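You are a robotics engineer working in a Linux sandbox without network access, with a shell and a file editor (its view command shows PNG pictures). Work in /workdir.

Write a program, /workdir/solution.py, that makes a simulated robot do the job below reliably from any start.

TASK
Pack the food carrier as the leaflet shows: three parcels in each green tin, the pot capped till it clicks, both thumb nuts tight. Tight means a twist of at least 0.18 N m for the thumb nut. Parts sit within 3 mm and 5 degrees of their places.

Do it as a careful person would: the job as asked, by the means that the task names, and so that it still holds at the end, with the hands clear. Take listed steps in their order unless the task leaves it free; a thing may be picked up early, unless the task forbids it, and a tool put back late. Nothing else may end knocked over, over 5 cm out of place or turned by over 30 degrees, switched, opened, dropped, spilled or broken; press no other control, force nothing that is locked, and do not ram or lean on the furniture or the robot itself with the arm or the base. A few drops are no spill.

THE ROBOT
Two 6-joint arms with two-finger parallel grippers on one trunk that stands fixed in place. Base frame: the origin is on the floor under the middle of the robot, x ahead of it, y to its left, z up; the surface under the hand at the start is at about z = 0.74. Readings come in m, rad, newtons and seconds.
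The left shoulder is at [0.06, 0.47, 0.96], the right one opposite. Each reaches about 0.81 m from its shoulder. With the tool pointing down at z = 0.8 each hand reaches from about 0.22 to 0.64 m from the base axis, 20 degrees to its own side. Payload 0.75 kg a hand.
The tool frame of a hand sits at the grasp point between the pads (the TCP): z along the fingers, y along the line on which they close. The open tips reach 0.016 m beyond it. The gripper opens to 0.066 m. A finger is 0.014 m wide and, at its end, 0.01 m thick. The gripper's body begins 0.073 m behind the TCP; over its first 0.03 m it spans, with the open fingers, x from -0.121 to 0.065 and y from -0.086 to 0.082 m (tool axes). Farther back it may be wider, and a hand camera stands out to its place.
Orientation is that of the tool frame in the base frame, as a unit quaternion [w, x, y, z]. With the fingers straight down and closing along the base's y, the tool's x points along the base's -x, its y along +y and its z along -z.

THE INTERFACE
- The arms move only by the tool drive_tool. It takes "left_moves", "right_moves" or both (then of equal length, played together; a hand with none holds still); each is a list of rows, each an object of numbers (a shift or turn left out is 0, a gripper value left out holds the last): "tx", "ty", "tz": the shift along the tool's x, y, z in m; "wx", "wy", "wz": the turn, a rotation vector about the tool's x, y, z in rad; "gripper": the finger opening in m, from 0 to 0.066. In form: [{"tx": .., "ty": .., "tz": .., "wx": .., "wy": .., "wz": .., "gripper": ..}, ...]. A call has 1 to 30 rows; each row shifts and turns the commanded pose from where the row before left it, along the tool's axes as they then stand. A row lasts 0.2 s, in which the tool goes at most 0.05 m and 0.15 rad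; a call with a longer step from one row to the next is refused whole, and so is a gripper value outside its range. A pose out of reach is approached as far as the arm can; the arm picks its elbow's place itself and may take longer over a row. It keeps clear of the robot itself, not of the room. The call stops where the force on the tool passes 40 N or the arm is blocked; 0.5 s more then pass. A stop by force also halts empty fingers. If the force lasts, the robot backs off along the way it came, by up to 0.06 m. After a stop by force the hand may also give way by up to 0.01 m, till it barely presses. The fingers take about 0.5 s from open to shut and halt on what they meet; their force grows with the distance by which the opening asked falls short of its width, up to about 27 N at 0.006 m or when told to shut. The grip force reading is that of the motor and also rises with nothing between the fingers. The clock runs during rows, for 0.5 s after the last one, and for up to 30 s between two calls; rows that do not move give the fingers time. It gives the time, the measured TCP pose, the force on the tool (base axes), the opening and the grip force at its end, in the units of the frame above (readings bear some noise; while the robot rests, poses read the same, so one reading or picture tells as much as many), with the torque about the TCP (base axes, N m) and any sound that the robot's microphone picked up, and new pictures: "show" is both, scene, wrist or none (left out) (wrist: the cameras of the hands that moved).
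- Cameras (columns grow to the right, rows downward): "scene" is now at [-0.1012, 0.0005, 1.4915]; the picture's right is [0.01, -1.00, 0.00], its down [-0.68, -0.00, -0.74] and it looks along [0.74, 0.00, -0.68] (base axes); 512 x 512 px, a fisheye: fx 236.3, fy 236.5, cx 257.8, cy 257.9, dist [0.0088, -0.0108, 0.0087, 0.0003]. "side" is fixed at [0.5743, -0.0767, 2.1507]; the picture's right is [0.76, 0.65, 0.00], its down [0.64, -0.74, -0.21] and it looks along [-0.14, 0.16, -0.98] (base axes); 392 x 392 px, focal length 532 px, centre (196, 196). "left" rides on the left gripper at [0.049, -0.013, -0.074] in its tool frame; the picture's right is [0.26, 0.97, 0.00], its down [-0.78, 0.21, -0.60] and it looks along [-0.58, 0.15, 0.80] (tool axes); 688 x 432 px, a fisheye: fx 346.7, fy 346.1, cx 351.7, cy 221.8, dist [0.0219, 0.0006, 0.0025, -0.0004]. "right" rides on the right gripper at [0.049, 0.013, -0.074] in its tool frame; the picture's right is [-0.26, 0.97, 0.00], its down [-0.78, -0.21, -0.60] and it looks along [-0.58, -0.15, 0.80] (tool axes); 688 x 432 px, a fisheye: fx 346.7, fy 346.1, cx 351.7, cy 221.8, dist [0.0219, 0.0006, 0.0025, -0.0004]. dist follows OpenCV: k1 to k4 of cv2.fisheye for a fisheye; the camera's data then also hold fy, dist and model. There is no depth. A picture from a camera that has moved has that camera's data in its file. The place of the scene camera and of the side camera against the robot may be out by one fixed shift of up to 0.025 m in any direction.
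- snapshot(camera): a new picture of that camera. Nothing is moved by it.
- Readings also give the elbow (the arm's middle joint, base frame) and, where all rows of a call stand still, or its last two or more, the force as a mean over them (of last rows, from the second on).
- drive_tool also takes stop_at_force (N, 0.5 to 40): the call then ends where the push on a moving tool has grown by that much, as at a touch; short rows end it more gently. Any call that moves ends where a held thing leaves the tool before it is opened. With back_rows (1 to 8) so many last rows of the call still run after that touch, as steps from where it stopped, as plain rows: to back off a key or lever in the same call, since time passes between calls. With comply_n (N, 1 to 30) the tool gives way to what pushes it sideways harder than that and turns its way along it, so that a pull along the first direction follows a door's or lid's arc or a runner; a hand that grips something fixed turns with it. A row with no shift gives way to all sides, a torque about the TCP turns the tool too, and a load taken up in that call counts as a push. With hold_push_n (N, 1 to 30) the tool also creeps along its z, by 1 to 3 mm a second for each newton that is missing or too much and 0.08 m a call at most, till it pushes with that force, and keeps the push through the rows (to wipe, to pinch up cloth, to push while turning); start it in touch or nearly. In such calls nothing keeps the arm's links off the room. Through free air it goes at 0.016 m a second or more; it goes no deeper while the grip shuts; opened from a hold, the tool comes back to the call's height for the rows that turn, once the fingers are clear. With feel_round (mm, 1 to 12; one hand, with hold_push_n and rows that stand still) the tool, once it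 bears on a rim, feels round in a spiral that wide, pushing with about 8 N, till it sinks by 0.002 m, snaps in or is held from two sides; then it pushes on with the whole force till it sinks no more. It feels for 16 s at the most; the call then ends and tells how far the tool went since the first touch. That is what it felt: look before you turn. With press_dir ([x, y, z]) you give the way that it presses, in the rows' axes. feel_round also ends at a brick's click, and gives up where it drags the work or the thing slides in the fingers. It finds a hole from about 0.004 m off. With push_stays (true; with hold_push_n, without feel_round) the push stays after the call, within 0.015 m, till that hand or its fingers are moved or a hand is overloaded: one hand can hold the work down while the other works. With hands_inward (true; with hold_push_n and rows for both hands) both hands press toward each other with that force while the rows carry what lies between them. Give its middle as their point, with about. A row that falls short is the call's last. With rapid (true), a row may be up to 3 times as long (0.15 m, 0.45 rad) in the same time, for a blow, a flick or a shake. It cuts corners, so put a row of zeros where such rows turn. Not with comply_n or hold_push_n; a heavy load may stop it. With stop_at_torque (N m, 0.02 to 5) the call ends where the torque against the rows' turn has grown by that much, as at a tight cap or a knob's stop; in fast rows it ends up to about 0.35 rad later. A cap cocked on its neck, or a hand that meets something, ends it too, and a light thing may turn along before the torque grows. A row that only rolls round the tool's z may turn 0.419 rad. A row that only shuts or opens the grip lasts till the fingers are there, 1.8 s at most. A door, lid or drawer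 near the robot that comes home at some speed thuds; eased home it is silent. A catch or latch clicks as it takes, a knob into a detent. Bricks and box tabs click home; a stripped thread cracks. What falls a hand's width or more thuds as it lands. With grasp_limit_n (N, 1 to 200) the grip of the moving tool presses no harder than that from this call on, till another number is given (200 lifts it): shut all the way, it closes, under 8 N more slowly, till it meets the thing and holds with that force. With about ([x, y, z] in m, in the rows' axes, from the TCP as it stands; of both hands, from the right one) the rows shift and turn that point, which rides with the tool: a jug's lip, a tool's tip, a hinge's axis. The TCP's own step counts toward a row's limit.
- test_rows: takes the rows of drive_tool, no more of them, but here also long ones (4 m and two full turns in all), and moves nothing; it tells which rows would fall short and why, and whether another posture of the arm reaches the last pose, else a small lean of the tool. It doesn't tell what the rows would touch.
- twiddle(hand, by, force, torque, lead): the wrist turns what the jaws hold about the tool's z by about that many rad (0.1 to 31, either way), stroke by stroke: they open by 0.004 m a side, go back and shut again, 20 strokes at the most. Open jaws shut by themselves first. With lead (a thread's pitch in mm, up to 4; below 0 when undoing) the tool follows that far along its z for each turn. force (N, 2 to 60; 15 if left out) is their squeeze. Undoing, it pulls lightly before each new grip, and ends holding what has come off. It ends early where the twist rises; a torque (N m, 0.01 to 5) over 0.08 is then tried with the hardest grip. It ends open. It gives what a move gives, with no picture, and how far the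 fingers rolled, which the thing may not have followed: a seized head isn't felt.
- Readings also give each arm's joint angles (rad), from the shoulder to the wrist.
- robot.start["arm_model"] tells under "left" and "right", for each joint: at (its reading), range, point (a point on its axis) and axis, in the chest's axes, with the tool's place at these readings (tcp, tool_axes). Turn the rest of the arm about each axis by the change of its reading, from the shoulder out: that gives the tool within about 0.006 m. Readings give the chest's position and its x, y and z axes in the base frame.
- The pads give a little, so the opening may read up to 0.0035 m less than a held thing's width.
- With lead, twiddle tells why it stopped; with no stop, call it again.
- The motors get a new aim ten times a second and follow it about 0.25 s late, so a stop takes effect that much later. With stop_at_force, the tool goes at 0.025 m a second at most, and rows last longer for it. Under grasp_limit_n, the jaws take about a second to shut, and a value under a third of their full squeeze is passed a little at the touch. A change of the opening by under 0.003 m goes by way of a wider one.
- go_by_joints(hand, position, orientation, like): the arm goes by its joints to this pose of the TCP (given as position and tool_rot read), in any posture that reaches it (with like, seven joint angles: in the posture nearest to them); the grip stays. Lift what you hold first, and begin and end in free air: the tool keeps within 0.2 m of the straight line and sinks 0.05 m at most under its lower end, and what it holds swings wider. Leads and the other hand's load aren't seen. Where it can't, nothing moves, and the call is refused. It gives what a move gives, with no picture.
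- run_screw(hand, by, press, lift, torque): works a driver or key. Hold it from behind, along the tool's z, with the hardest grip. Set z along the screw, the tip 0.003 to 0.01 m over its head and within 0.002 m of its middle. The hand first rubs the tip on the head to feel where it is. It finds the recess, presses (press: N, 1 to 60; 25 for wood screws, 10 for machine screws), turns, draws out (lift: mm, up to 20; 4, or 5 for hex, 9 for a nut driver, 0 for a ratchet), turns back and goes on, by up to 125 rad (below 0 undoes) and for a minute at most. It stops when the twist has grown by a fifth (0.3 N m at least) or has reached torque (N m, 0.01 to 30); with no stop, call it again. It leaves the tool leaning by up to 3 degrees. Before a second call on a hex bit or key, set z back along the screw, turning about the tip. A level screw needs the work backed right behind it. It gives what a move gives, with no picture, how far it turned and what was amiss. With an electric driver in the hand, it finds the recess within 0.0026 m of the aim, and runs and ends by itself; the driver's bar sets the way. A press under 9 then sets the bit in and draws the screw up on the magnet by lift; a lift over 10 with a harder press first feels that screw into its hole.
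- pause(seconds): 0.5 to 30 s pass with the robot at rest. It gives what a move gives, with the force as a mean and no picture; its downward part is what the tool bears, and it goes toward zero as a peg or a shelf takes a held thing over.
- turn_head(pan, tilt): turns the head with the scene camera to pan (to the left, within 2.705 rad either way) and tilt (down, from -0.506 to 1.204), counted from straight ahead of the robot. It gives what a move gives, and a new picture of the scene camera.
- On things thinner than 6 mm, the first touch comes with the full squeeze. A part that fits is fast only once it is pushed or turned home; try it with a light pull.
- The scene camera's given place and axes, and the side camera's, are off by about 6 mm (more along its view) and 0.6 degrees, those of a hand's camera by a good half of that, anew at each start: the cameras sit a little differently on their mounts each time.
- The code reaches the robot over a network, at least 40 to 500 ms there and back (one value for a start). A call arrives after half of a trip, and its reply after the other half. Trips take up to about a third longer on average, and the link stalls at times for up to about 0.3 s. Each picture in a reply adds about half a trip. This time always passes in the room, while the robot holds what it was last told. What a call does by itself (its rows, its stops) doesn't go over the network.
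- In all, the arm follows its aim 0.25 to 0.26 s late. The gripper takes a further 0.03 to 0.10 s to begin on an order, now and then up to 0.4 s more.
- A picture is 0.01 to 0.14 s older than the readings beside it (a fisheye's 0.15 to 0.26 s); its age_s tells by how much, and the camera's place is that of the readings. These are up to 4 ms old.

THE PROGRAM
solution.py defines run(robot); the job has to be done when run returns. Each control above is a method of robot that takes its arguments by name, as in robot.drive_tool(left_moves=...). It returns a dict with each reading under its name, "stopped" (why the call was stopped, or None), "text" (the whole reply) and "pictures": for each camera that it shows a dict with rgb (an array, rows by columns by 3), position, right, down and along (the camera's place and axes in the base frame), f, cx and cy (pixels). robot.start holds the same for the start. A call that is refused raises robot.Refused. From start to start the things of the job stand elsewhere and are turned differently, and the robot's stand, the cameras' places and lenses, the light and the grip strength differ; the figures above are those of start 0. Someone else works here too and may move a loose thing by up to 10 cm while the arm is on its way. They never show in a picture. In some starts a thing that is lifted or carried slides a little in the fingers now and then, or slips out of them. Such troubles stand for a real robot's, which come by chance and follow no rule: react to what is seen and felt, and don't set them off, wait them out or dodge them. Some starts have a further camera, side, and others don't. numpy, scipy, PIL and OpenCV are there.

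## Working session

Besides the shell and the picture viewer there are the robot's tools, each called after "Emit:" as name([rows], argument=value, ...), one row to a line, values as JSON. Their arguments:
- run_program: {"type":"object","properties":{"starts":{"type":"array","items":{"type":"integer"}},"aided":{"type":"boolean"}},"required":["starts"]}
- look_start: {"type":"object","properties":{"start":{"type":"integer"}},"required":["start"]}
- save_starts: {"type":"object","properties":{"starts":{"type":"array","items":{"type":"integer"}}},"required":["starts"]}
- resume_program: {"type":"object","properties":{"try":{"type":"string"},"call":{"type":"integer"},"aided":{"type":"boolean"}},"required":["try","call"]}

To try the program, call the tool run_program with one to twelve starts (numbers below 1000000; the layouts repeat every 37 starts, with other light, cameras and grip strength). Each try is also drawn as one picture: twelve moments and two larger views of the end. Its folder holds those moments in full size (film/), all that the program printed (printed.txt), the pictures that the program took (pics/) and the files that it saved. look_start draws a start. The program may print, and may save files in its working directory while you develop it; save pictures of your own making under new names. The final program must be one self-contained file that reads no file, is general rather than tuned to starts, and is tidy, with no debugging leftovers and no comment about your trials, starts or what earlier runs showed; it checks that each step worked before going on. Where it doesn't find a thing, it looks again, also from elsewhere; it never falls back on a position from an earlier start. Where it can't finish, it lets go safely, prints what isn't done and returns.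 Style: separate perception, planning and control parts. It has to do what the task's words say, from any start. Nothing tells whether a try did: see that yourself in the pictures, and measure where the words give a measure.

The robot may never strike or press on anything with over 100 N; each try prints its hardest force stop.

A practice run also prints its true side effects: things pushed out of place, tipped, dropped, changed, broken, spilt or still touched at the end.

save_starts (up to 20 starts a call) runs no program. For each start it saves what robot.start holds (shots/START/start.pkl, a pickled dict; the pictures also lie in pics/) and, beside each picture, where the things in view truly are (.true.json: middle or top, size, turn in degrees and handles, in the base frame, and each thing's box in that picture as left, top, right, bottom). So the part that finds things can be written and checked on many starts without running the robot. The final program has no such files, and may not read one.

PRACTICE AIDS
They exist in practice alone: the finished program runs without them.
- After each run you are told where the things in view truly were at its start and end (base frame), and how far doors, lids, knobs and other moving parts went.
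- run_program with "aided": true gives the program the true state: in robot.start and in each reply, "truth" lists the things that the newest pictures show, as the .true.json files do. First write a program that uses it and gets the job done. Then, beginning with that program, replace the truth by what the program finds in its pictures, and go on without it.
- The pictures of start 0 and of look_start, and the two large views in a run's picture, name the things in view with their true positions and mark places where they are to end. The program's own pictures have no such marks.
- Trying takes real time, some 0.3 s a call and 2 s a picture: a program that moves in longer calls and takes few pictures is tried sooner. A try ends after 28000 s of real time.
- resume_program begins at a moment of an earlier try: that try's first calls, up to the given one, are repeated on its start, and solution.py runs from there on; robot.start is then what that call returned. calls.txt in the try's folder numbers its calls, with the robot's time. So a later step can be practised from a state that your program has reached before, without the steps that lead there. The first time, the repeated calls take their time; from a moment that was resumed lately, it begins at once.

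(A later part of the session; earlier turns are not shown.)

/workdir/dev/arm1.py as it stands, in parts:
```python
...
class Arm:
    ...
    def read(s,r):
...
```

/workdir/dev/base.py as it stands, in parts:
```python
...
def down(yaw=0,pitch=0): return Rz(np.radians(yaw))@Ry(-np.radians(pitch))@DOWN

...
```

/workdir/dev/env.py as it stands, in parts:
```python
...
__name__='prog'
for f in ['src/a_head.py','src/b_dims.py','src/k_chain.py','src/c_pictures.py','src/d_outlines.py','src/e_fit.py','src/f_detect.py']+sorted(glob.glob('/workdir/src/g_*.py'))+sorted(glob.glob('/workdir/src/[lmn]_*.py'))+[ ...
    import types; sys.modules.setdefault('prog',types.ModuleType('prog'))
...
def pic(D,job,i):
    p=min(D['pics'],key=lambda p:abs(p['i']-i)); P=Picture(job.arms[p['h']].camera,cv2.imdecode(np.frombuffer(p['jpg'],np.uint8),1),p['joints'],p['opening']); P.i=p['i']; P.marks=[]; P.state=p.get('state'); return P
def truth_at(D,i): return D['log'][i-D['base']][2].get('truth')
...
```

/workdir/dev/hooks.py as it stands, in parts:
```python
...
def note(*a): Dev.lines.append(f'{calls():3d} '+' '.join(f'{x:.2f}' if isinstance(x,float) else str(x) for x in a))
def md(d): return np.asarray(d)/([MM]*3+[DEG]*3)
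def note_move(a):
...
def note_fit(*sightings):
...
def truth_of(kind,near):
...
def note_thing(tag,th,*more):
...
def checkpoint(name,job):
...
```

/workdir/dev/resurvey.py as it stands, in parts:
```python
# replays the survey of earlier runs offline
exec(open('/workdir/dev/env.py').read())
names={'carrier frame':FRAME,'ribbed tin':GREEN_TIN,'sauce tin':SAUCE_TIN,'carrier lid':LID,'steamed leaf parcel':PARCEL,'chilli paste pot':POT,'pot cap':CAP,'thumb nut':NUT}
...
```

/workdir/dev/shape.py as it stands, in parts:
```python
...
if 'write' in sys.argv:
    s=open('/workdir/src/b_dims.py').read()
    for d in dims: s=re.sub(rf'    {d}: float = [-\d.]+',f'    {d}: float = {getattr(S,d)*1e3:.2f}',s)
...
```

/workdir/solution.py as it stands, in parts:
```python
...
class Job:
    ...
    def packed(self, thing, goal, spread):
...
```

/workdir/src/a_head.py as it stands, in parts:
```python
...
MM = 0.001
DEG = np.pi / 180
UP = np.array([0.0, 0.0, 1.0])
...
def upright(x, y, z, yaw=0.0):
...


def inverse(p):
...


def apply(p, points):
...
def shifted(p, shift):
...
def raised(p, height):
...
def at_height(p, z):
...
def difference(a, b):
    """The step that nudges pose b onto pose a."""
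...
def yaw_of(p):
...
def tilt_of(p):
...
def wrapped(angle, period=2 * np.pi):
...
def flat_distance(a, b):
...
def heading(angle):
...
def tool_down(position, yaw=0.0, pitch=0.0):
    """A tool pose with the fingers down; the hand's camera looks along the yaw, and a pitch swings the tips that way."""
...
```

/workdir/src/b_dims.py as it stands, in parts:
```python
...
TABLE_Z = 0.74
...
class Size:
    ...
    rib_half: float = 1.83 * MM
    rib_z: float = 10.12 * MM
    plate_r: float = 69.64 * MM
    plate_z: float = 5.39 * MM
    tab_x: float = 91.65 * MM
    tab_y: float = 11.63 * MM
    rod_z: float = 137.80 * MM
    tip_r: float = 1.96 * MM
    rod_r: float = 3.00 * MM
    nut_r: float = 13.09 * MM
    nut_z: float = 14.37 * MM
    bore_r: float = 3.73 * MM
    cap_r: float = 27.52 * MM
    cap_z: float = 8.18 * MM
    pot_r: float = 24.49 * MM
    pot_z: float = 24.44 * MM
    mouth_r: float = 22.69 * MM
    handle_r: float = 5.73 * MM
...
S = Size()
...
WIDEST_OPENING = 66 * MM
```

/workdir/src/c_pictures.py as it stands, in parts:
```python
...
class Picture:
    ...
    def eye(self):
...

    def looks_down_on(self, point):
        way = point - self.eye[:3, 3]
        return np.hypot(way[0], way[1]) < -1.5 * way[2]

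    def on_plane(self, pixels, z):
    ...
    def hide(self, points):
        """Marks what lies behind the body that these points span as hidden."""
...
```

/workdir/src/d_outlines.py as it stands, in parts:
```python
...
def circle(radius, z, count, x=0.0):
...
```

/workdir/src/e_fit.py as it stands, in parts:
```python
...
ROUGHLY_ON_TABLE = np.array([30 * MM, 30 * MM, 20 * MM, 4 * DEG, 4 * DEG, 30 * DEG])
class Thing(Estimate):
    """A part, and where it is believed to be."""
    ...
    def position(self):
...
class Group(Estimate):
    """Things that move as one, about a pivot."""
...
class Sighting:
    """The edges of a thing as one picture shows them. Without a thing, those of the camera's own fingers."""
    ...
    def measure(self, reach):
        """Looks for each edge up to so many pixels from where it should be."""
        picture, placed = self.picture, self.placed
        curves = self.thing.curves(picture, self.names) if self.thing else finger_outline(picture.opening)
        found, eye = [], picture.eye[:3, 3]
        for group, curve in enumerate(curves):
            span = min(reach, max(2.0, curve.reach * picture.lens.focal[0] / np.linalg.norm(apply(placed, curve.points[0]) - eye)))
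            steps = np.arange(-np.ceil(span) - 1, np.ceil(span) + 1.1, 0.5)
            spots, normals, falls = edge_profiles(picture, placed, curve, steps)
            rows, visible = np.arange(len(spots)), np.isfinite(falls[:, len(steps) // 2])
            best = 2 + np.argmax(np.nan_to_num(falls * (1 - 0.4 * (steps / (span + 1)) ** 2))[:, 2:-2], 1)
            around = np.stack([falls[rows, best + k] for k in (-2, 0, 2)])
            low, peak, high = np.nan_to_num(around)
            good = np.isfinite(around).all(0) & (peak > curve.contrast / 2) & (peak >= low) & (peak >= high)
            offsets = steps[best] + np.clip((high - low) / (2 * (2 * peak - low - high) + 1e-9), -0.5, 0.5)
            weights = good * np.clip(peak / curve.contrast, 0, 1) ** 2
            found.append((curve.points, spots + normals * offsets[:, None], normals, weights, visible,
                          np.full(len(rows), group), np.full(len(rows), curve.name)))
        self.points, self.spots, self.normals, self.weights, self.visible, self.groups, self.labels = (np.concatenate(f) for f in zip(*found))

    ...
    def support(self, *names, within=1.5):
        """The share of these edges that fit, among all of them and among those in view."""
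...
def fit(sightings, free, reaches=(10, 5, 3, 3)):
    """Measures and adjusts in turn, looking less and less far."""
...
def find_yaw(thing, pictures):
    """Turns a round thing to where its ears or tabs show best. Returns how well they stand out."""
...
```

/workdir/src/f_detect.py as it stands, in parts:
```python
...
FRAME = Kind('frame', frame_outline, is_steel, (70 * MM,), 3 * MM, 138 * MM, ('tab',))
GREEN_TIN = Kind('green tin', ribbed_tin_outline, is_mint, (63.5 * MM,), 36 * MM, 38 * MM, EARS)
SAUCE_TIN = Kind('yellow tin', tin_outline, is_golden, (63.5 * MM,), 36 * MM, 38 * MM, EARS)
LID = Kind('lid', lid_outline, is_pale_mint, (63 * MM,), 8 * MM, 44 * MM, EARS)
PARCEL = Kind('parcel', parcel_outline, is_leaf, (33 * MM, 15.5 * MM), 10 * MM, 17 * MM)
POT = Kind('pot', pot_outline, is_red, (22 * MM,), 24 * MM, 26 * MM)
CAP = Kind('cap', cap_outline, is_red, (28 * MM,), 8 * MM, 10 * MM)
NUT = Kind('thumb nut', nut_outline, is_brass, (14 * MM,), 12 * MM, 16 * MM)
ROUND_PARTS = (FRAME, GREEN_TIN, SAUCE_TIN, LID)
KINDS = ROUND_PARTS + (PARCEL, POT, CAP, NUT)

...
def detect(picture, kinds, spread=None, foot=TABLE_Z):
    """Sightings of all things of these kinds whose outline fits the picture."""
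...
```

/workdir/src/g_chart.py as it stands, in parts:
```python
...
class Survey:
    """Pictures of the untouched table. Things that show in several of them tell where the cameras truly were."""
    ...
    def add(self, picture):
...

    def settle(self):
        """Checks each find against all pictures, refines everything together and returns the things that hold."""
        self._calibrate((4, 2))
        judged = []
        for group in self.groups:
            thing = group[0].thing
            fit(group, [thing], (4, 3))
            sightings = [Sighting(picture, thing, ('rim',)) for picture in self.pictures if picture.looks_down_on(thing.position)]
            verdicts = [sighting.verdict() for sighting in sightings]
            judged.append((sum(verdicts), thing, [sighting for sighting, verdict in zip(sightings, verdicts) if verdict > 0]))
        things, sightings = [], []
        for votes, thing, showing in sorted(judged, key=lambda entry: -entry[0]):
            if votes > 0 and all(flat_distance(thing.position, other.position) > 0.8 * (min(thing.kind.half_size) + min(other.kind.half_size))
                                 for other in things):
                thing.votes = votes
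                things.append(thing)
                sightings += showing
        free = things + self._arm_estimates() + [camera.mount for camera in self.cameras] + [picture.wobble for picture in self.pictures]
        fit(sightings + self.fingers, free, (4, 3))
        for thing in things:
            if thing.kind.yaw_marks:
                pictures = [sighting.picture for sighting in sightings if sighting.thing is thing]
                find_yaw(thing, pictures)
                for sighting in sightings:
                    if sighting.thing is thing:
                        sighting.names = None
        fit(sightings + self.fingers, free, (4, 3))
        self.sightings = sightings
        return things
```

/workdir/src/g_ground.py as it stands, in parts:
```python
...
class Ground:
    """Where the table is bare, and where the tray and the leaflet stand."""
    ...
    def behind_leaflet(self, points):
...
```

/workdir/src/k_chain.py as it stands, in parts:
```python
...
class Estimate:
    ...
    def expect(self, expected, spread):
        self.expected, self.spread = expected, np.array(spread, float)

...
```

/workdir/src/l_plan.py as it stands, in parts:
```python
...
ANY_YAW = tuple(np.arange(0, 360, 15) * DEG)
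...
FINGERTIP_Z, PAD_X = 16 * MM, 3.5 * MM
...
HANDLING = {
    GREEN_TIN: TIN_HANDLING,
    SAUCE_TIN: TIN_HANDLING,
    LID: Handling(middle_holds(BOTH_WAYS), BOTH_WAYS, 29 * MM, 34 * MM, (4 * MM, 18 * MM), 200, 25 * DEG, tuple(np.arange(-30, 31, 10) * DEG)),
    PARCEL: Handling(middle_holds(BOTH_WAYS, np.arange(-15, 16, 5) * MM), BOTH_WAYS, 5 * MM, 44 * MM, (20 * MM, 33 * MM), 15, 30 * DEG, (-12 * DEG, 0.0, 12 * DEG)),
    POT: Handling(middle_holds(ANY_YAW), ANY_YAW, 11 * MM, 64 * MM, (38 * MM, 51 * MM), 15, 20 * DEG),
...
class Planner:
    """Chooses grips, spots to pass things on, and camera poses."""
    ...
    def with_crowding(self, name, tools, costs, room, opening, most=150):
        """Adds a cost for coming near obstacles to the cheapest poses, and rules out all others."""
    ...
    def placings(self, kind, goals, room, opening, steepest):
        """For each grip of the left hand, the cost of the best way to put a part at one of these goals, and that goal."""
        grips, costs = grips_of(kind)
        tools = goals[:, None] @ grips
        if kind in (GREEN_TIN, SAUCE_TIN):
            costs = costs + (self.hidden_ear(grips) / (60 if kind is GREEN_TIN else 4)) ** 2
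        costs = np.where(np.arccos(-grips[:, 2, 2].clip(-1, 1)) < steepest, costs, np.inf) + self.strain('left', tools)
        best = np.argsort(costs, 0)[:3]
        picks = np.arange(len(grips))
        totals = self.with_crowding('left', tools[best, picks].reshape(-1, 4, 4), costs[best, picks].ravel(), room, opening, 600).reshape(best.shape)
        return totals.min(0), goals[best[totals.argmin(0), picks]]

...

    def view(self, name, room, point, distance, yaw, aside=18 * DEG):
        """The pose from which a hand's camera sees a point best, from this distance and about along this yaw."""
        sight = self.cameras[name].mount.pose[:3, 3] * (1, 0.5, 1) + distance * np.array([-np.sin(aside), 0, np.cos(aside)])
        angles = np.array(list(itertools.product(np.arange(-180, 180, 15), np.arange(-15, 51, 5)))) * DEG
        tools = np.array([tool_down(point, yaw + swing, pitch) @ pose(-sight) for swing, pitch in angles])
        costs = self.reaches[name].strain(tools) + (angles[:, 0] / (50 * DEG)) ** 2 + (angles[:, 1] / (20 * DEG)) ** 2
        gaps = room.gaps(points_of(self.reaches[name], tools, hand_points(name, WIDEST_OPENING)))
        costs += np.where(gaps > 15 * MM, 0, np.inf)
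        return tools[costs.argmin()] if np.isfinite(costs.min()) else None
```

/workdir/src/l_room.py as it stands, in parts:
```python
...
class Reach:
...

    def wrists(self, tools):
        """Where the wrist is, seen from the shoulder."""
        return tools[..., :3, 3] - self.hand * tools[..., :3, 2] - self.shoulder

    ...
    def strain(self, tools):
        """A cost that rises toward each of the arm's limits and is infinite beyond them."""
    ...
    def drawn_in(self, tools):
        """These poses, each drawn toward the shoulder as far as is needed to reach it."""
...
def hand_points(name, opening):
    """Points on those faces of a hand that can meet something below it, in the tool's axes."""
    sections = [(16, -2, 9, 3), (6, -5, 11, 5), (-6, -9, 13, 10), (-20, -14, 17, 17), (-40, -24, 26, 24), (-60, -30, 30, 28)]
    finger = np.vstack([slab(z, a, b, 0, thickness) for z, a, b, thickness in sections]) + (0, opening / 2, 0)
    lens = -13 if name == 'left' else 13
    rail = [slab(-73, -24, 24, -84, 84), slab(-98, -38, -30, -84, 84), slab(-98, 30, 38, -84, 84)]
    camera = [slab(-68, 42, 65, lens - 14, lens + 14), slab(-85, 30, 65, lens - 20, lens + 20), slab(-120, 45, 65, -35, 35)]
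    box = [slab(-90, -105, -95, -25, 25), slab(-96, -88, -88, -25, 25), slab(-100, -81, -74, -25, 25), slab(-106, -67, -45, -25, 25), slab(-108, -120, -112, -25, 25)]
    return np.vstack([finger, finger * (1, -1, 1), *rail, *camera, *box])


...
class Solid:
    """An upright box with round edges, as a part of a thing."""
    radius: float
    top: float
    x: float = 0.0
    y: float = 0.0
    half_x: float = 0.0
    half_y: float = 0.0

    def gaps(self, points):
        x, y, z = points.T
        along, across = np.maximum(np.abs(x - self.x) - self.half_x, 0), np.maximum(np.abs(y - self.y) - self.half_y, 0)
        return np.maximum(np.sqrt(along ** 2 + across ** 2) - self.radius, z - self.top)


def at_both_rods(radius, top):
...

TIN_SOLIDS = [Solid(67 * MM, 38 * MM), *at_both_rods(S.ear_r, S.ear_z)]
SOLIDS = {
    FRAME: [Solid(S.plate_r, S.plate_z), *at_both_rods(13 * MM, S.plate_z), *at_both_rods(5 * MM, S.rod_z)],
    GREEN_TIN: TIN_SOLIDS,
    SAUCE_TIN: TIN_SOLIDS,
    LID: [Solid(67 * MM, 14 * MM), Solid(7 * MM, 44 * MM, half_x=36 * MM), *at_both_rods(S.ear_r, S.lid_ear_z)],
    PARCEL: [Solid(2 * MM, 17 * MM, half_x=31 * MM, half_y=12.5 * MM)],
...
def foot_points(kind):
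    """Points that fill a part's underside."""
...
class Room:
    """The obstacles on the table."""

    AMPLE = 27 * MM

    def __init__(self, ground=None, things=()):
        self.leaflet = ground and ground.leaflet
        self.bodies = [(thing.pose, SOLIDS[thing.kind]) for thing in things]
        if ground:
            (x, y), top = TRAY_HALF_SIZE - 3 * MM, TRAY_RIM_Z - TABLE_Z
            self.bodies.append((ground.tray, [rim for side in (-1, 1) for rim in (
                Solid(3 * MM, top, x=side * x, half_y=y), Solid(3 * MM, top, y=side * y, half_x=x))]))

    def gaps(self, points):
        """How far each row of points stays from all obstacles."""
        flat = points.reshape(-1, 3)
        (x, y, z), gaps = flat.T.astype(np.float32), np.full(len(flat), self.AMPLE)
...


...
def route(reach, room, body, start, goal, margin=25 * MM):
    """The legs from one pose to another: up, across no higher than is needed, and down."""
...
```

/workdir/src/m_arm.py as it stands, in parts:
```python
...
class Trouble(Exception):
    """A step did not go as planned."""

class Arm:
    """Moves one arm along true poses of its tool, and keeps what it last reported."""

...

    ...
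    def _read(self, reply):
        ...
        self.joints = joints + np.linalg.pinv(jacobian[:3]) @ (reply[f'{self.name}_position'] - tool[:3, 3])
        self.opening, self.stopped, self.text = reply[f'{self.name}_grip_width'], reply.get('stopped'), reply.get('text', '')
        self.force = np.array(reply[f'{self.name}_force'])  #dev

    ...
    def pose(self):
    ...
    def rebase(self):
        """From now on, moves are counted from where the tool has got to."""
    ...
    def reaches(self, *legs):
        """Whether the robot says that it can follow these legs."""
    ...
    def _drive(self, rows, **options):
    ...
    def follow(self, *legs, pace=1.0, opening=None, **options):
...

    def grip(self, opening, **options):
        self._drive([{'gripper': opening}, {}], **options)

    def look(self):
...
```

```bash
cd /workdir && python3 - <<'E'
import re
s=open('src/l_room.py').read()
s=s.replace("sections = [(16, -2, 9, 3), (6, -5, 11, 5), (-6, -9, 13, 10), (-20, -14, 17, 17)","sections = [(16, -3, 10, 10), (6, -5, 11, 10), (-6, -9, 13, 11), (-20, -14, 17, 17)")
s=s.replace('''    """An upright box with round edges, as a part of a thing."""''','''    """An upright box with round edges, or a ring, as a part of a thing."""''')
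s=s.replace('''    half_y: float = 0.0

''','''    half_y: float = 0.0
    hollow: float = -1.0

''')
s=s.replace('''        return np.maximum(np.sqrt(along ** 2 + across ** 2) - self.radius, z - self.top)''','''        distance = np.sqrt(along ** 2 + across ** 2)
        return np.maximum(np.maximum(distance - self.radius, self.hollow - distance), z - self.top)''')
s=s.replace('''TIN_SOLIDS = [Solid(67 * MM, 38 * MM), *at_both_rods(S.ear_r, S.ear_z)]
''','''TIN_SOLIDS = [Solid(67 * MM, 38 * MM), *at_both_rods(S.ear_r, S.ear_z)]
TIN_FROM_INSIDE = [Solid(85 * MM, 38 * MM, hollow=66 * MM)]
''')
s=s.replace('''    """The obstacles on the table."""
''','''    """The obstacles on the table, for a hand that works at the focus."""
''')
s=s.replace('''    def __init__(self, ground=None, things=()):
        self.leaflet = ground and ground.leaflet
        self.bodies = [(thing.pose, SOLIDS[thing.kind]) for thing in things]
''','''    def __init__(self, ground, things, focus=None):
        self.leaflet, self.bodies = ground and ground.leaflet, []
        for thing in things:
            inside = focus is not None and thing.kind in TINS and flat_distance(focus, thing.position) < 55 * MM
            self.bodies.append((thing.pose, TIN_FROM_INSIDE if inside else SOLIDS[thing.kind]))
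''')
open('src/l_room.py','w').write(s)

s=open('src/f_detect.py').read()
s=s.replace("ROUND_PARTS = (FRAME, GREEN_TIN, SAUCE_TIN, LID)\n","TINS = (GREEN_TIN, SAUCE_TIN)\nROUND_PARTS = (FRAME, *TINS, LID)\n")
open('src/f_detect.py','w').write(s)

s=open('src/g_chart.py').read()
s=s.replace("if votes > 0 and all(","if votes > 1 and all(")
s=s.replace("                thing.votes = votes\n","                thing.votes = votes  #dev\n").replace("        self.sightings = sightings\n","")
open('src/g_chart.py','w').write(s)

s=open('src/l_plan.py').read()
s=s.replace("if kind in (GREEN_TIN, SAUCE_TIN):","if kind in TINS:")
s=s.replace("BOTH_WAYS, 5 * MM, 44 * MM,","BOTH_WAYS, 6 * MM, 42 * MM,")
s=s.replace("(angles[:, 1] / (20 * DEG)) ** 2","(angles[:, 1] / (20 * DEG) + 0.5) ** 2")
s=s.replace('''    def view(self''','''    def resting_place(self, name, thing, grip, room, spots):
        """Where a held thing can be set down, or None."""
        spots = spots[np.argsort(flat_distance(spots, thing.position))][:300:3]
        rests = np.array([upright(*spot, yaw) for spot in spots for yaw in ANY_YAW[::2]]).reshape(-1, 4, 4)
        costs = self.strain(name, rests @ grip) + flat_distance(rests[:, :3, 3], thing.position) / 0.1
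        costs = self.with_crowding(name, rests @ grip, costs, room, HANDLING[thing.kind].opening)
        return rests[costs.argmin()] if np.isfinite(costs).any() else None

    def view(self''')
open('src/l_plan.py','w').write(s)
E
cat > src/g_track.py <<'E'


# ======================================================================================
# Perception: following the parts
# ======================================================================================

NEEDED = {FRAME: 1, GREEN_TIN: 2, SAUCE_TIN: 1, LID: 1, PARCEL: 6, POT: 1, CAP: 1, NUT: 2}


def spread_of(shift, lift, tilt, yaw):
    """How far a thing may be from where it is expected: shifts in mm, turns in degrees."""
    return np.array([shift * MM, shift * MM, lift * MM, tilt * DEG, tilt * DEG, yaw * DEG])


def refit(picture, things, spread, pivot=None, shown=None, reaches=(12, 6, 3, 3), least=0.4, rough=()):
    """Fits things that move as one to a picture of the shown ones. If the first of those doesn't fit, nothing changes."""
    shown = shown or things
    group = Group(things, shown[0].position if pivot is None else pivot, spread)
    if rough:
        fit([Sighting(picture, shown[0], ('rim', 'rim outside'), group)], [group], rough)
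    sightings = [Sighting(picture, thing, ('tip',) if thing.kind is FRAME and k else None, group) for k, thing in enumerate(shown)]
    fit(sightings, [group], reaches)
    of_all, of_visible = sightings[0].support(within=max(2.5, picture.size_of(1.2 * MM, shown[0].position)))
    note_fit(*sightings)  #dev
    note('  fit', shown[0].kind.name, md(group.error()), 'support', of_all, of_visible)  #dev
    if of_all > least and of_visible > 0.5:
        return True
    group.move(difference(group.expected, group.pose))
    return False


class Scene:
    """What is known of the table: the ground, the loose parts, and the carrier, which is the frame with all that is packed."""

    def __init__(self):
        self.ground, self.loose, self.carrier = None, [], []

    @property
    def things(self):
        return self.loose + self.carrier

    @property
    def frame(self):
        return self.carrier[0]

    @property
    def tiers(self):
        return [thing for thing in self.carrier if thing.kind in ROUND_PARTS]

    @property
    def next_tier_height(self):
        return FIRST_TIER_Z + TIER_HEIGHT * (len(self.tiers) - 1)

    def chart(self, survey):
        things = survey.settle()
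        self.ground = Ground(survey.pictures)
        note('found', [(t.kind.name, t.votes) for t in things])  #dev
        for kind, count in NEEDED.items():
            self.loose += [thing for thing in things if thing.kind is kind and not self.ground.behind_leaflet(thing.position)][:count]
        for thing in self.loose:
            if thing.kind not in ROUND_PARTS:
                thing.pose = at_height(thing.pose, self.ground.level(thing.position))

    def pack(self, thing):
        self.loose.remove(thing)
        self.carrier.append(thing)

    def level(self, kind, point):
        """The height at which a thing of this kind would lie at this spot."""
        if kind in ROUND_PARTS:
            on_rods = self.carrier and flat_distance(point, self.frame.position) < 20 * MM
            return TABLE_Z + (self.next_tier_height if on_rods else 0)
        floors = [thing.position[2] + (S.lid_top_z if thing.kind is LID else TIN_FLOOR_Z) for thing in self.things
                  if thing.kind in ROUND_PARTS and flat_distance(point, thing.position) < S.bead_r]
        return max([self.ground.level(point), *floors])

    def discover(self, picture, kind, near):
        """Adds the unknown thing of this kind that the picture shows nearest to a point, and returns it or None."""
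        found = []
        for foot in {TABLE_Z, self.level(kind, near)}:
            for sighting in detect(picture, [kind], ROUGHLY_ON_TABLE, foot):
                spot = picture.on_plane(sighting.middle, sighting.thing.position[2] + kind.level)
                level = self.level(kind, spot)
                spot = picture.on_plane(sighting.middle, level + kind.level)
                thing = Thing(kind, upright(*spot[:2], level, yaw_of(sighting.thing.pose)))
                known = any(other.kind is kind and np.linalg.norm(other.position - thing.position) < 15 * MM for other in self.things)
                if not known and not self.ground.behind_leaflet(spot):
                    found.append(thing)
        for thing in sorted(found, key=lambda thing: flat_distance(thing.position, near)):
            if kind.yaw_marks:
                find_yaw(thing, [picture])
            if refit(picture, [thing], spread_of(3, 0.5, 0.2, 5), reaches=(6, 3, 3)):
                self.loose.append(thing)
                return thing
        return None

    def follow_carrier(self, picture):
        """Whether the picture shows the carrier from above. Its pose is brought up to date."""
        top = self.tiers[-1]
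        shown = self.tiers[-1:] + self.tiers[:-1][:1]
        if refit(picture, self.carrier, spread_of(3, 0.1, 0.02, 2), shown=shown):
            return True
        for sighting in detect(picture, [top.kind], foot=top.position[2]):
            if flat_distance(sighting.thing.position, top.position) < 0.12:
                find_yaw(sighting.thing, [picture])
                turned = wrapped(yaw_of(sighting.thing.pose) - yaw_of(top.pose), np.pi)
                Group(self.carrier, top.position, None).move(np.r_[(sighting.thing.position - top.position)[:2], 0, 0, 0, turned])
                return refit(picture, self.carrier, spread_of(3, 0.1, 0.02, 2), shown=shown)
        return False
E
python3 - <<'E'
s=open('/workdir/src/c_pictures.py').read()
s=s.replace('''    def looks_down_on''','''    def size_of(self, length, point):
        """How many pixels a length spans at this point."""
        return length * self.lens.focal[0] / np.linalg.norm(point - self.eye[:3, 3])

    def looks_down_on''')
open('/workdir/src/c_pictures.py','w').write(s)
s=open('/workdir/src/e_fit.py').read()
s=s.replace('''        found, eye = [], picture.eye[:3, 3]
''','''        found = []
''').replace("curve.reach * picture.lens.focal[0] / np.linalg.norm(apply(placed, curve.points[0]) - eye)","picture.size_of(curve.reach, apply(placed, curve.points[0]))")
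open('/workdir/src/e_fit.py','w').write(s)
s=open('/workdir/src/b_dims.py').read()
s=s.replace("    rod_r: float = 3.00 * MM\n","    lid_top_z: float = 12.00 * MM\n")
s+="FIRST_TIER_Z, TIER_HEIGHT, TIN_FLOOR_Z, LANE_PITCH = 7 * MM, 38 * MM, 4.5 * MM, 35 * MM\n"
open('/workdir/src/b_dims.py','w').write(s)
E
cat > src/n_handle.py <<'E'


# ======================================================================================
# Control: looking, picking up and putting down
# ======================================================================================

# Poses of the tool for the survey and for waiting: x, y, z, and yaw and pitch in degrees.
SURVEY_VIEWS = {
    'left': [(0.32, 0.15, 1.02, 0, -10), (0.42, 0.05, 0.97, 80, 0), (0.48, 0.30, 0.97, 90, 0), (0.34, 0.45, 1.02, 0, -15),
             (0.46, 0.62, 0.97, -80, 0), (0.46, 0.36, 1.0, -150, 0), (0.32, 0.40, 0.96, -80, 0)],
    'right': [(0.33, -0.30, 1.02, 0, -15), (0.48, -0.25, 0.97, 10, 0), (0.48, -0.25, 0.97, 90, 0), (0.32, -0.22, 0.97, 90, 0),
              (0.32, -0.03, 0.97, 75, 10), (0.32, -0.03, 1.02, 0, -10), (0.44, -0.10, 0.98, -70, 0)],
}
WAITING = {'left': (0.33, 0.5, 1.03, 0, 0), 'right': (0.3, -0.35, 1.03, 0, 0)}


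def tool_at(x, y, z, yaw, pitch):
    return tool_down((x, y, z), yaw * DEG, pitch * DEG)


class Hands:
    """Both arms, of which one works while the other waits, and the thing that it holds."""

    BUMP = 14

    def __init__(self, robot, scene):
        self.arms = {name: Arm(robot, name) for name in ('left', 'right')}
        self.planner = Planner({name: arm.camera for name, arm in self.arms.items()})
        self.scene, self.arm = scene, self.arms['right']
        self.held, self.grip = None, None

    def room(self, without=None, focus=None):
        return Room(self.scene.ground, [thing for thing in self.scene.things if thing is not without], focus)

    def free_spots(self, thing):
        """Where there is room to set a thing down."""
        radius = max(thing.kind.half_size) + 22 * MM * (thing.kind in ROUND_PARTS)
        spots = self.scene.ground.free_spots(self.scene.things, radius + 8 * MM)
        return spots[self.room(thing).gaps(spots[:, None] + UP * 12 * MM + circle(radius, 0, 24)[0]) > 16 * MM]

    def use(self, name):
        if self.arm.name != name:
            self.travel(tool_at(*WAITING[self.arm.name]))
            self.arm = self.arms[name]

    def check(self):
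        if self.held:
            self.held.pose = self.arm.pose @ inverse(self.grip)
        if self.arm.stopped:
            raise Trouble(f'the {self.arm.name} arm {self.arm.stopped}')

    def move(self, goal, **options):
        self.arm.move(goal, **options)
        self.check()

    def lower(self, goal, pace=0.3):
        """Goes down to a pose, and gives up if something is in the way."""
        self.move(goal, pace=pace, stop_at_force=self.BUMP)

    def settle(self, goal, tolerance, hop=8 * MM):
        """Brings the tool onto a pose that it is near. Each try comes from above, so that the joints lag alike."""
        for _ in range(5):
            self.arm.rebase()
            error = difference(self.arm.pose, goal)
            if np.hypot(*error[:2]) + 0.05 * np.linalg.norm(error[3:]) < tolerance:
                break
            self.arm.move(raised(goal, hop), goal)
            self.check()
        self.arm.rebase()

    def travel(self, goal, opening=None):
        """Goes to a pose by a way that is clear of all that is known."""
        arm = self.arm
        body = hand_points(arm.name, round(max(arm.opening, opening or 0), 3))
        if self.held:
            body = np.vstack([body, apply(inverse(self.grip), foot_points(self.held.kind))])
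        legs = route(self.planner.reaches[arm.name], self.room(self.held), body, arm.aimed, goal)
        if not arm.reaches(*legs):
            raise Trouble(f'the {arm.name} arm cannot go there')
        arm.follow(*legs, opening=opening)
        self.check()
        arm.rebase()

    def look_from(self, view):
        if view is None:
            raise Trouble('there is no place to look from')
        self.travel(view, WIDEST_OPENING)
        return self.arm.look()

    def look_at(self, point, distance, yaw, aside=18 * DEG):
        return self.look_from(self.planner.view(self.arm.name, self.room(), point, distance, yaw, aside))

    def survey(self):
        survey = Survey([arm.camera for arm in self.arms.values()])
        for name, views in SURVEY_VIEWS.items():
            self.use(name)
            for view in views:
                survey.add(self.look_from(tool_at(*view)))
                for arm in self.arms.values():
                    arm.rebase()
        self.scene.chart(survey)

    def search(self, kind, near):
        """Finds a thing: first round the point where it was last known, then all over the table."""
        names = sorted(self.arms, key=lambda name: flat_distance(self.arms[name].chain.shoulder, near) - 0.15 * (name == self.arm.name))
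        spot, outward = np.r_[near[:2], self.scene.level(kind, near)], self.planner.reaches[names[0]].outward(near)
        views = [(names[0], self.planner.view(names[0], self.room(), spot, 0.3, outward + swing * DEG)) for swing in (0, 80, -80)]
        views += [(name, tool_at(*view)) for name in names for view in SURVEY_VIEWS[name]]
        for name, view in views:
            if view is not None:
                self.use(name)
                thing = self.scene.discover(self.look_from(view), kind, near)
                if thing:
                    note_thing('found', thing)  #dev
                    return thing
        raise Missing(f'no {kind.name} can be found')

    def inspect(self):
        """A picture of the carrier from above, by which its pose is brought up to date."""
        self.use('left')
        for swing, distance in ((0, 0.15), (0, 0.24), (60 * DEG, 0.24)):
            frame = self.scene.frame
            outward = self.planner.reaches['left'].outward(frame.position)
            yaw = outward + wrapped(yaw_of(frame.pose) + np.pi / 2 + swing - outward, np.pi)
            picture = self.look_at(frame.position + UP * S.rod_z, distance, yaw, 17 * DEG)
            if self.scene.follow_carrier(picture):
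                note_thing('frame', frame)  #dev
                return picture
        raise Trouble('the carrier is not where it was')

    def pick_up(self, thing, grip):
        arm, way, large = self.arm, HANDLING[thing.kind], thing.kind in ROUND_PARTS
        tool, above = thing.pose @ grip, thing.kind.height - way.tips + 10 * MM
        if large:
            picture = self.look_at(thing.position + UP * thing.kind.level, 0.25, np.arctan2(-tool[0, 1], tool[1, 1]), 20 * DEG)
        else:
            picture = self.look_from(raised(tool, 60 * MM))
        if not refit(picture, [thing], spread_of(5, 0.3, 0.1, 5)):
            raise Trouble(f'the {thing.kind.name} is not where it was')
        note_thing('seen', thing)  #dev
        if large:
            self.travel(raised(thing.pose @ grip, above), way.opening)
        else:
            self.move(raised(thing.pose @ grip, above), opening=way.opening)
        if not refit(arm.look(), [thing], spread_of(2, 0.3, 0.1, 0.3 if large else 2), least=0.15):
            raise Trouble(f'the {thing.kind.name} is not where it was')
        note_thing('near', thing)  #dev
        self.settle(raised(thing.pose @ grip, above), 2 * MM)
        self.lower(thing.pose @ grip)
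        arm.grip(0.0, grasp_limit_n=way.force)
        if not way.widths[0] < arm.opening < way.widths[1]:
            raise Trouble(f'the fingers missed the {thing.kind.name}')
        self.held, self.grip = thing, inverse(thing.pose) @ arm.pose
        self.move(raised(thing.pose @ grip, 35 * MM), pace=0.5)
        self.measure_held()

    def measure_held(self):
        """Finds how the thing sits in the fingers. Returns the picture, with what it hides marked."""
        arm, thing = self.arm, self.held
        picture, thing.pose = arm.look(), arm.pose @ inverse(self.grip)
        pad = apply(arm.pose, (PAD_X, 0, FINGERTIP_Z - 4 * MM))
        if not any(refit(picture, [thing], spread_of(1.0, 2, 4, 4) * slack, pad, reaches=(8, 5, 3, 3), least=0.12, rough=rough)
                   for slack, rough in ((1, (24, 12, 6)), (3, (60, 40, 24, 12, 6)))):
            raise Trouble(f'the {thing.kind.name} has shifted in the fingers')
        self.grip = inverse(thing.pose) @ arm.pose
        note_thing('held', thing)  #dev
        outline = foot_points(thing.kind)
        picture.hide(apply(thing.pose, np.vstack([outline, outline + UP * thing.kind.level])))
        return picture

    def let_go(self, play=12 * MM):
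        self.check()
        self.arm.grip(min(self.arm.opening + play, WIDEST_OPENING))
        self.held = None
        self.arm.rebase()
        self.move(raised(self.arm.pose, 45 * MM), pace=0.5)

    def set_down(self, rest):
        thing = self.held
        self.travel(raised(rest @ self.grip, 20 * MM))
        self.measure_held()
        self.arm.move(rest @ self.grip, pace=0.3, stop_at_force=self.BUMP)
        self.arm.hold_still()
        self.let_go()
        thing.pose = upright(*thing.position[:2], rest[2, 3], yaw_of(thing.pose))

    def fetch(self, thing, placings):
        """Gets a thing into the left hand, by way of the right one if need be. Returns the goal that suits the grip."""
        for _ in range(4):
            transfers = self.planner.transfers(thing, placings, self.room(thing, thing.position), self.free_spots(thing))
            if not transfers:
                break
            transfer = transfers[0]
            note('plan', thing.kind.name, transfer.arm, 'relay' if transfer.is_relay else 'direct', transfer.cost, 'tilt', tilt_of(transfer.grip) / DEG, 'grip', transfer.grip[:3, 3] * 1e3, 'goal', transfer.goal[:3, 3] * 1e3)  #dev
            self.use(transfer.arm)
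            self.pick_up(thing, transfer.grip)
            if not transfer.is_relay:
                return transfer.goal
            self.set_down(transfer.goal)
        raise Trouble(f'the {thing.kind.name} could not be brought within reach')

    def come_free(self):
        """Ends with an empty hand in free air, whatever went wrong. A thing that is still held is set down."""
        arm, thing = self.arm, self.held
        arm.hold_still()
        if thing and arm.opening > HANDLING[thing.kind].widths[0]:
            rest = self.planner.resting_place(arm.name, thing, self.grip, self.room(thing), self.free_spots(thing))
            self.move(raised(arm.pose, 10 * MM), pace=0.3)
            self.set_down(rest)
        else:
            self.held = None
            if arm.opening > 1 * MM and arm.squeeze > 5:
                arm.grip(min(arm.opening + 6 * MM, WIDEST_OPENING))
            self.move(self.planner.reaches[arm.name].drawn_in(raised(arm.pose, 50 * MM)[None])[0], pace=0.5)
E
cat > src/n_job.py <<'E'


# ======================================================================================
# The job
# ======================================================================================

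@dataclass
class Seat:
    """The place of a part on another one."""
    kind: Kind
    base: Thing
    place: np.ndarray

    def poses(self, lift=0.0):
        return np.array([raised(self.base.pose @ self.place @ upright(0, 0, 0, yaw), lift) for yaw in HANDLING[self.kind].turns])

    def misfit(self, thing):
        """The step from the seat to where the thing is."""
        steps = [difference(thing.pose, seated) for seated in self.poses()]
        step = min(steps, key=lambda step: abs(step[5]))
        return step if len(steps) == 2 else step * (1, 1, 1, 1, 1, 0)

    def has(self, thing, shift, angle):
        step = self.misfit(thing)
        return np.linalg.norm(step[:3]) < shift and np.linalg.norm(step[3:]) < angle


class Job:
    TRIES = 6

    def __init__(self, robot):
        self.scene = Scene()
        self.hands = Hands(robot, self.scene)
        self.part, self.done = None, 0

    def next_part(self, kind):
        known = [thing for thing in self.scene.loose if thing.kind is kind]
        middle = self.scene.frame.position if self.scene.carrier else np.array([0.35, 0.25, TABLE_Z])
        self.part = min(known, key=lambda thing: flat_distance(thing.position, middle)) if known else self.hands.search(kind, middle)
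        return self.part

    def bring(self, thing, seat, lift, height, opening, steepest=np.pi):
        """Fetches a part and holds it this high over its seat. Returns the place that it will be put in."""
        room = Room(self.scene.ground, self.scene.tiers if thing.kind not in ROUND_PARTS else [self.scene.frame], seat.base.position)
        goal = self.hands.fetch(thing, self.hands.planner.placings(thing.kind, seat.poses(lift), room, opening, steepest))
        self.hands.travel(raised(goal @ self.hands.grip, height))
        return inverse(seat.base.pose) @ goal

    def aim(self, seat, place, height, tolerance):
        """Looks at the held part and at the carrier below it, and lines them up at this height."""
        hands, scene = self.hands, self.scene
        picture = hands.measure_held()
        refit(picture, scene.carrier, spread_of(1.0, 0.1, 0.01, 0.01), shown=scene.tiers[-1:] + scene.tiers[:-1][:1], least=0.08, reaches=(6, 3, 3))
        note_thing('base', seat.base)  #dev
        above = raised(seat.base.pose @ place @ hands.grip, height)
        hands.lower(above)
        hands.settle(above, tolerance)

    def review(self, thing, seat, spread):
        """Looks where a part has ended."""
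        thing.pose = min(seat.poses(), key=lambda seated: abs(difference(thing.pose, seated)[5]))
        picture = self.hands.inspect()
        if not refit(picture, [thing], spread):
            raise Trouble(f'the {thing.kind.name} is not in its place')
        note_thing('packed', thing, md(seat.misfit(thing)))  #dev

    def take_frame(self):
        self.scene.pack(self.next_part(FRAME))
        self.hands.inspect()

    def stack(self, kind):
        hands, frame, z = self.hands, self.scene.frame, self.scene.next_tier_height
        thing, seat = self.next_part(kind), Seat(kind, frame, pose(UP * z))
        if not seat.has(thing, 3 * MM, 4 * DEG):
            touch = S.rod_z - z - (0 if kind is LID else S.ear_z - 6 * MM)
            place = self.bring(thing, seat, 0, touch + (20 if kind is LID else 32) * MM, 20 * MM)
            self.aim(seat, place, touch + 12 * MM, 2 * MM)
            for attempt in range(4):
                self.aim(seat, place, touch + 10 * MM, 0.9 * MM)
                tool, before = frame.pose @ place @ hands.grip, hands.grip
                hands.move(raised(tool, touch + 2 * MM), pace=0.2)
                shares = np.linspace(0, 1, 25)[1:]
                radii = attempt * 1 * MM * np.minimum(1, 4 * np.minimum(shares, 1 - shares))
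                hands.arm.follow([shifted(tool, heading(4 * np.pi * share) * radius + UP * (touch + 2 * MM - 9 * MM * share)) for share, radius in zip(shares, radii)], pace=0.05)
                hands.check()
                hands.measure_held()
                moved = difference(inverse(hands.grip), inverse(before))
                ears = apply(thing.pose, [(side * S.rod_x, 0, 0) for side in (-1, 1)])[:, 2] - (frame.position[2] + z + touch)
                note('threaded', attempt, md(moved), ears * 1e3)  #dev
                if ears.max() < -3.5 * MM and np.linalg.norm(moved[3:5]) < 2 * DEG:
                    break
                hands.move(raised(tool, touch + 14 * MM), pace=0.3)
            else:
                raise Trouble('no thread')
            hands.lower(raised(frame.pose @ place @ hands.grip, 1 * MM))
            hands.let_go(16 * MM)
            self.review(thing, seat, spread_of(2, 1, 0.5, 2))
        self.scene.pack(thing)

    def lay_parcel(self, lane):
        hands, tin = self.hands, self.scene.tiers[-1]
        thing, seat = self.next_part(PARCEL), Seat(PARCEL, tin, pose((0, lane * LANE_PITCH, TIN_FLOOR_Z)))
        if not seat.has(thing, 10 * MM, 15 * DEG):
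            drop = 12.5 * MM if lane else 6 * MM if len(self.scene.tiers) == 2 else 3 * MM
            place = self.bring(thing, seat, drop, 45 * MM - drop, 32 * MM)
            self.aim(seat, place, 12 * MM, 2 * MM)
            self.aim(seat, place, 8 * MM, 1 * MM)
            hands.lower(tin.pose @ place @ hands.grip, 0.2)
            hands.let_go(4 * MM)
            self.review(thing, seat, spread_of(3, 0.3, 0.3, 4))
        self.scene.pack(thing)

    def seat_pot(self):
        hands, tin = self.hands, self.scene.tiers[-1]
        thing, seat = self.next_part(POT), Seat(POT, tin, pose(UP * TIN_FLOOR_Z))
        if not seat.has(thing, 2.5 * MM, 4 * DEG):
            place = self.bring(thing, seat, 0.5 * MM, 45 * MM, 57 * MM, 21 * DEG)
            self.aim(seat, place, 18 * MM, 2 * MM)
            self.aim(seat, place, 14 * MM, 0.9 * MM)
            hands.arm.move(tin.pose @ place @ hands.grip, pace=0.2)
            hands.measure_held()
            hands.let_go(10 * MM)
            self.review(thing, seat, spread_of(3, 2, 1, 1))
        self.scene.pack(thing)

    def cap_pot(self):
        hands, pot = self.hands, self.scene.carrier[-1]
        thing, seat = self.next_part(CAP), Seat(CAP, pot, pose(UP * 18 * MM))
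        place = self.bring(thing, seat, 0, 40 * MM, 64 * MM, 21 * DEG)
        self.aim(seat, place, 20 * MM, 2 * MM)
        self.aim(seat, place, 16 * MM, 0.9 * MM)
        checkpoint('cap over', self)  #dev
        for height in (9, 6, 4, 2, 0, -2, -4, -7):
            hands.move(raised(pot.pose @ place @ hands.grip, height * MM), pace=0.15)
            note(height, hands.arm.text[-150:] if 'click' in hands.arm.text else '')  #dev
            if 'click' in hands.arm.text:
                break
        hands.measure_held()
        hands.let_go(10 * MM)
        self.review(thing, seat, spread_of(3, 3, 3, 1))
        self.scene.pack(thing)

    def screw(self, side):
        hands, frame = self.hands, self.scene.frame
        arm = hands.arms['left']
        thing, seat = self.next_part(NUT), Seat(NUT, frame, pose((side * S.rod_x, 0, S.rod_z)))
        place = self.bring(thing, seat, 0, 36 * MM, 36 * MM, 1 * DEG)
        self.aim(seat, place, 33 * MM, 2 * MM)
        self.aim(seat, place, 6 * MM, 0.7 * MM)
        checkpoint('nut over', self)  #dev
        for height in (2, 0, -2, -4, -6):
            hands.move(raised(frame.pose @ place @ hands.grip, height * MM), pace=0.15)
        hands.measure_held()
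        checkpoint('nut on', self)  #dev
        for _ in range(5):
            arm._read(arm.robot.twiddle(hand='left', by=6.28, force=15, torque=0.25, lead=1.0))
            note_move(arm)
            note(arm.text[:400])
            arm.look()
            note_thing('nut', thing, truth_of(NUT, thing.position)['foot_top_z'], truth_of(NUT, thing.position)['yaw'])
            if arm.stopped:
                break
        arm.hold_still()
        hands.let_go()
        self.hands.inspect()
        self.scene.pack(thing)

    def steps(self):
        parcels = [functools.partial(self.lay_parcel, lane) for lane in (0, -1, 1)]
        tin = functools.partial(self.stack, GREEN_TIN)
        return [self.take_frame, tin, *parcels, tin, *parcels, lambda: self.stack(SAUCE_TIN), self.seat_pot, self.cap_pot, lambda: self.stack(LID),
                lambda: self.screw(-1), lambda: self.screw(1)]

    def recover(self):
        """Frees the hand and finds the part in work anew."""
        self.hands.come_free()
        if self.part in self.scene.loose:
            self.scene.loose.remove(self.part)
            self.hands.search(self.part.kind, self.part.position)
        if self.scene.carrier and flat_distance(self.part.position, self.scene.frame.position) < 0.12:
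            self.hands.inspect()

    def work(self, skip=()):
        for step in self.steps()[self.done:]:
            checkpoint(f'step {self.done}', self)  #dev
            for attempt in range(self.TRIES * (self.done not in skip)):
                try:
                    if attempt:
                        self.recover()
                    step()
                    break
                except Trouble as trouble:
                    note('TROUBLE', trouble)  #dev
                    if attempt == 3:
                        raise
            self.done += 1


def run(robot):
    job = Job(robot)
    job.hands.survey()
    job.work()
E
python3 - <<'E'
s=open('/workdir/src/m_arm.py').read()
a=s.index('    def settle(self'); b=s.index('    def grip(self')
s=s[:a]+'''    def hold_still(self):
        """Takes new readings at rest, and counts further moves from there."""
        self._drive([{}])
        self.rebase()

'''+s[b:]
s=s.replace('''class Arm:''','''class Missing(Exception):
    """A part is nowhere to be seen."""


class Arm:''')
s=s.replace('''        self.opening, self.stopped, self.text = reply[f'{self.name}_grip_width'], reply.get('stopped'), reply.get('text', '')
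''','''        self.opening, self.squeeze = reply[f'{self.name}_grip_width'], reply[f'{self.name}_finger_force']
        self.stopped, self.text = reply.get('stopped'), reply.get('text', '')
''')
open('/workdir/src/m_arm.py','w').write(s)
s=open('/workdir/src/l_room.py').read()
s=s.replace('''    def wrists(self, tools):''','''    def outward(self, point):
        return np.arctan2(*(point - self.shoulder)[1::-1])

    def wrists(self, tools):''')
open('/workdir/src/l_room.py','w').write(s)
s=open('/workdir/src/k_chain.py').read()
s=s.replace("self.expected, self.spread = expected, np.array(spread, float)","self.expected, self.spread = expected, np.array(spread, float)")
open('/workdir/src/k_chain.py','w').write(s)
s=open('/workdir/dev/env.py').read()
s=s.replace("job.arms[p['h']]","getattr(job,'hands',job).arms[p['h']]")
open('/workdir/dev/env.py','w').write(s)
E
cat > dev/x5.py <<'E'

def body(robot):
    job=Job(robot); job.hands.survey(); h=job.hands
    lf=job.scene.ground.leaflet
    h.use('left')
    for y in (0.1,-0.03):
        try: h.look_at(apply(lf,(0.1,y,0.18)),0.22,0.0,25*DEG)
        except Trouble as e: note(e)
    job.work(skip=(2,3,4,6,7,8))
E
./bx.sh dev/x5.py
```

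```text
(no output)
```

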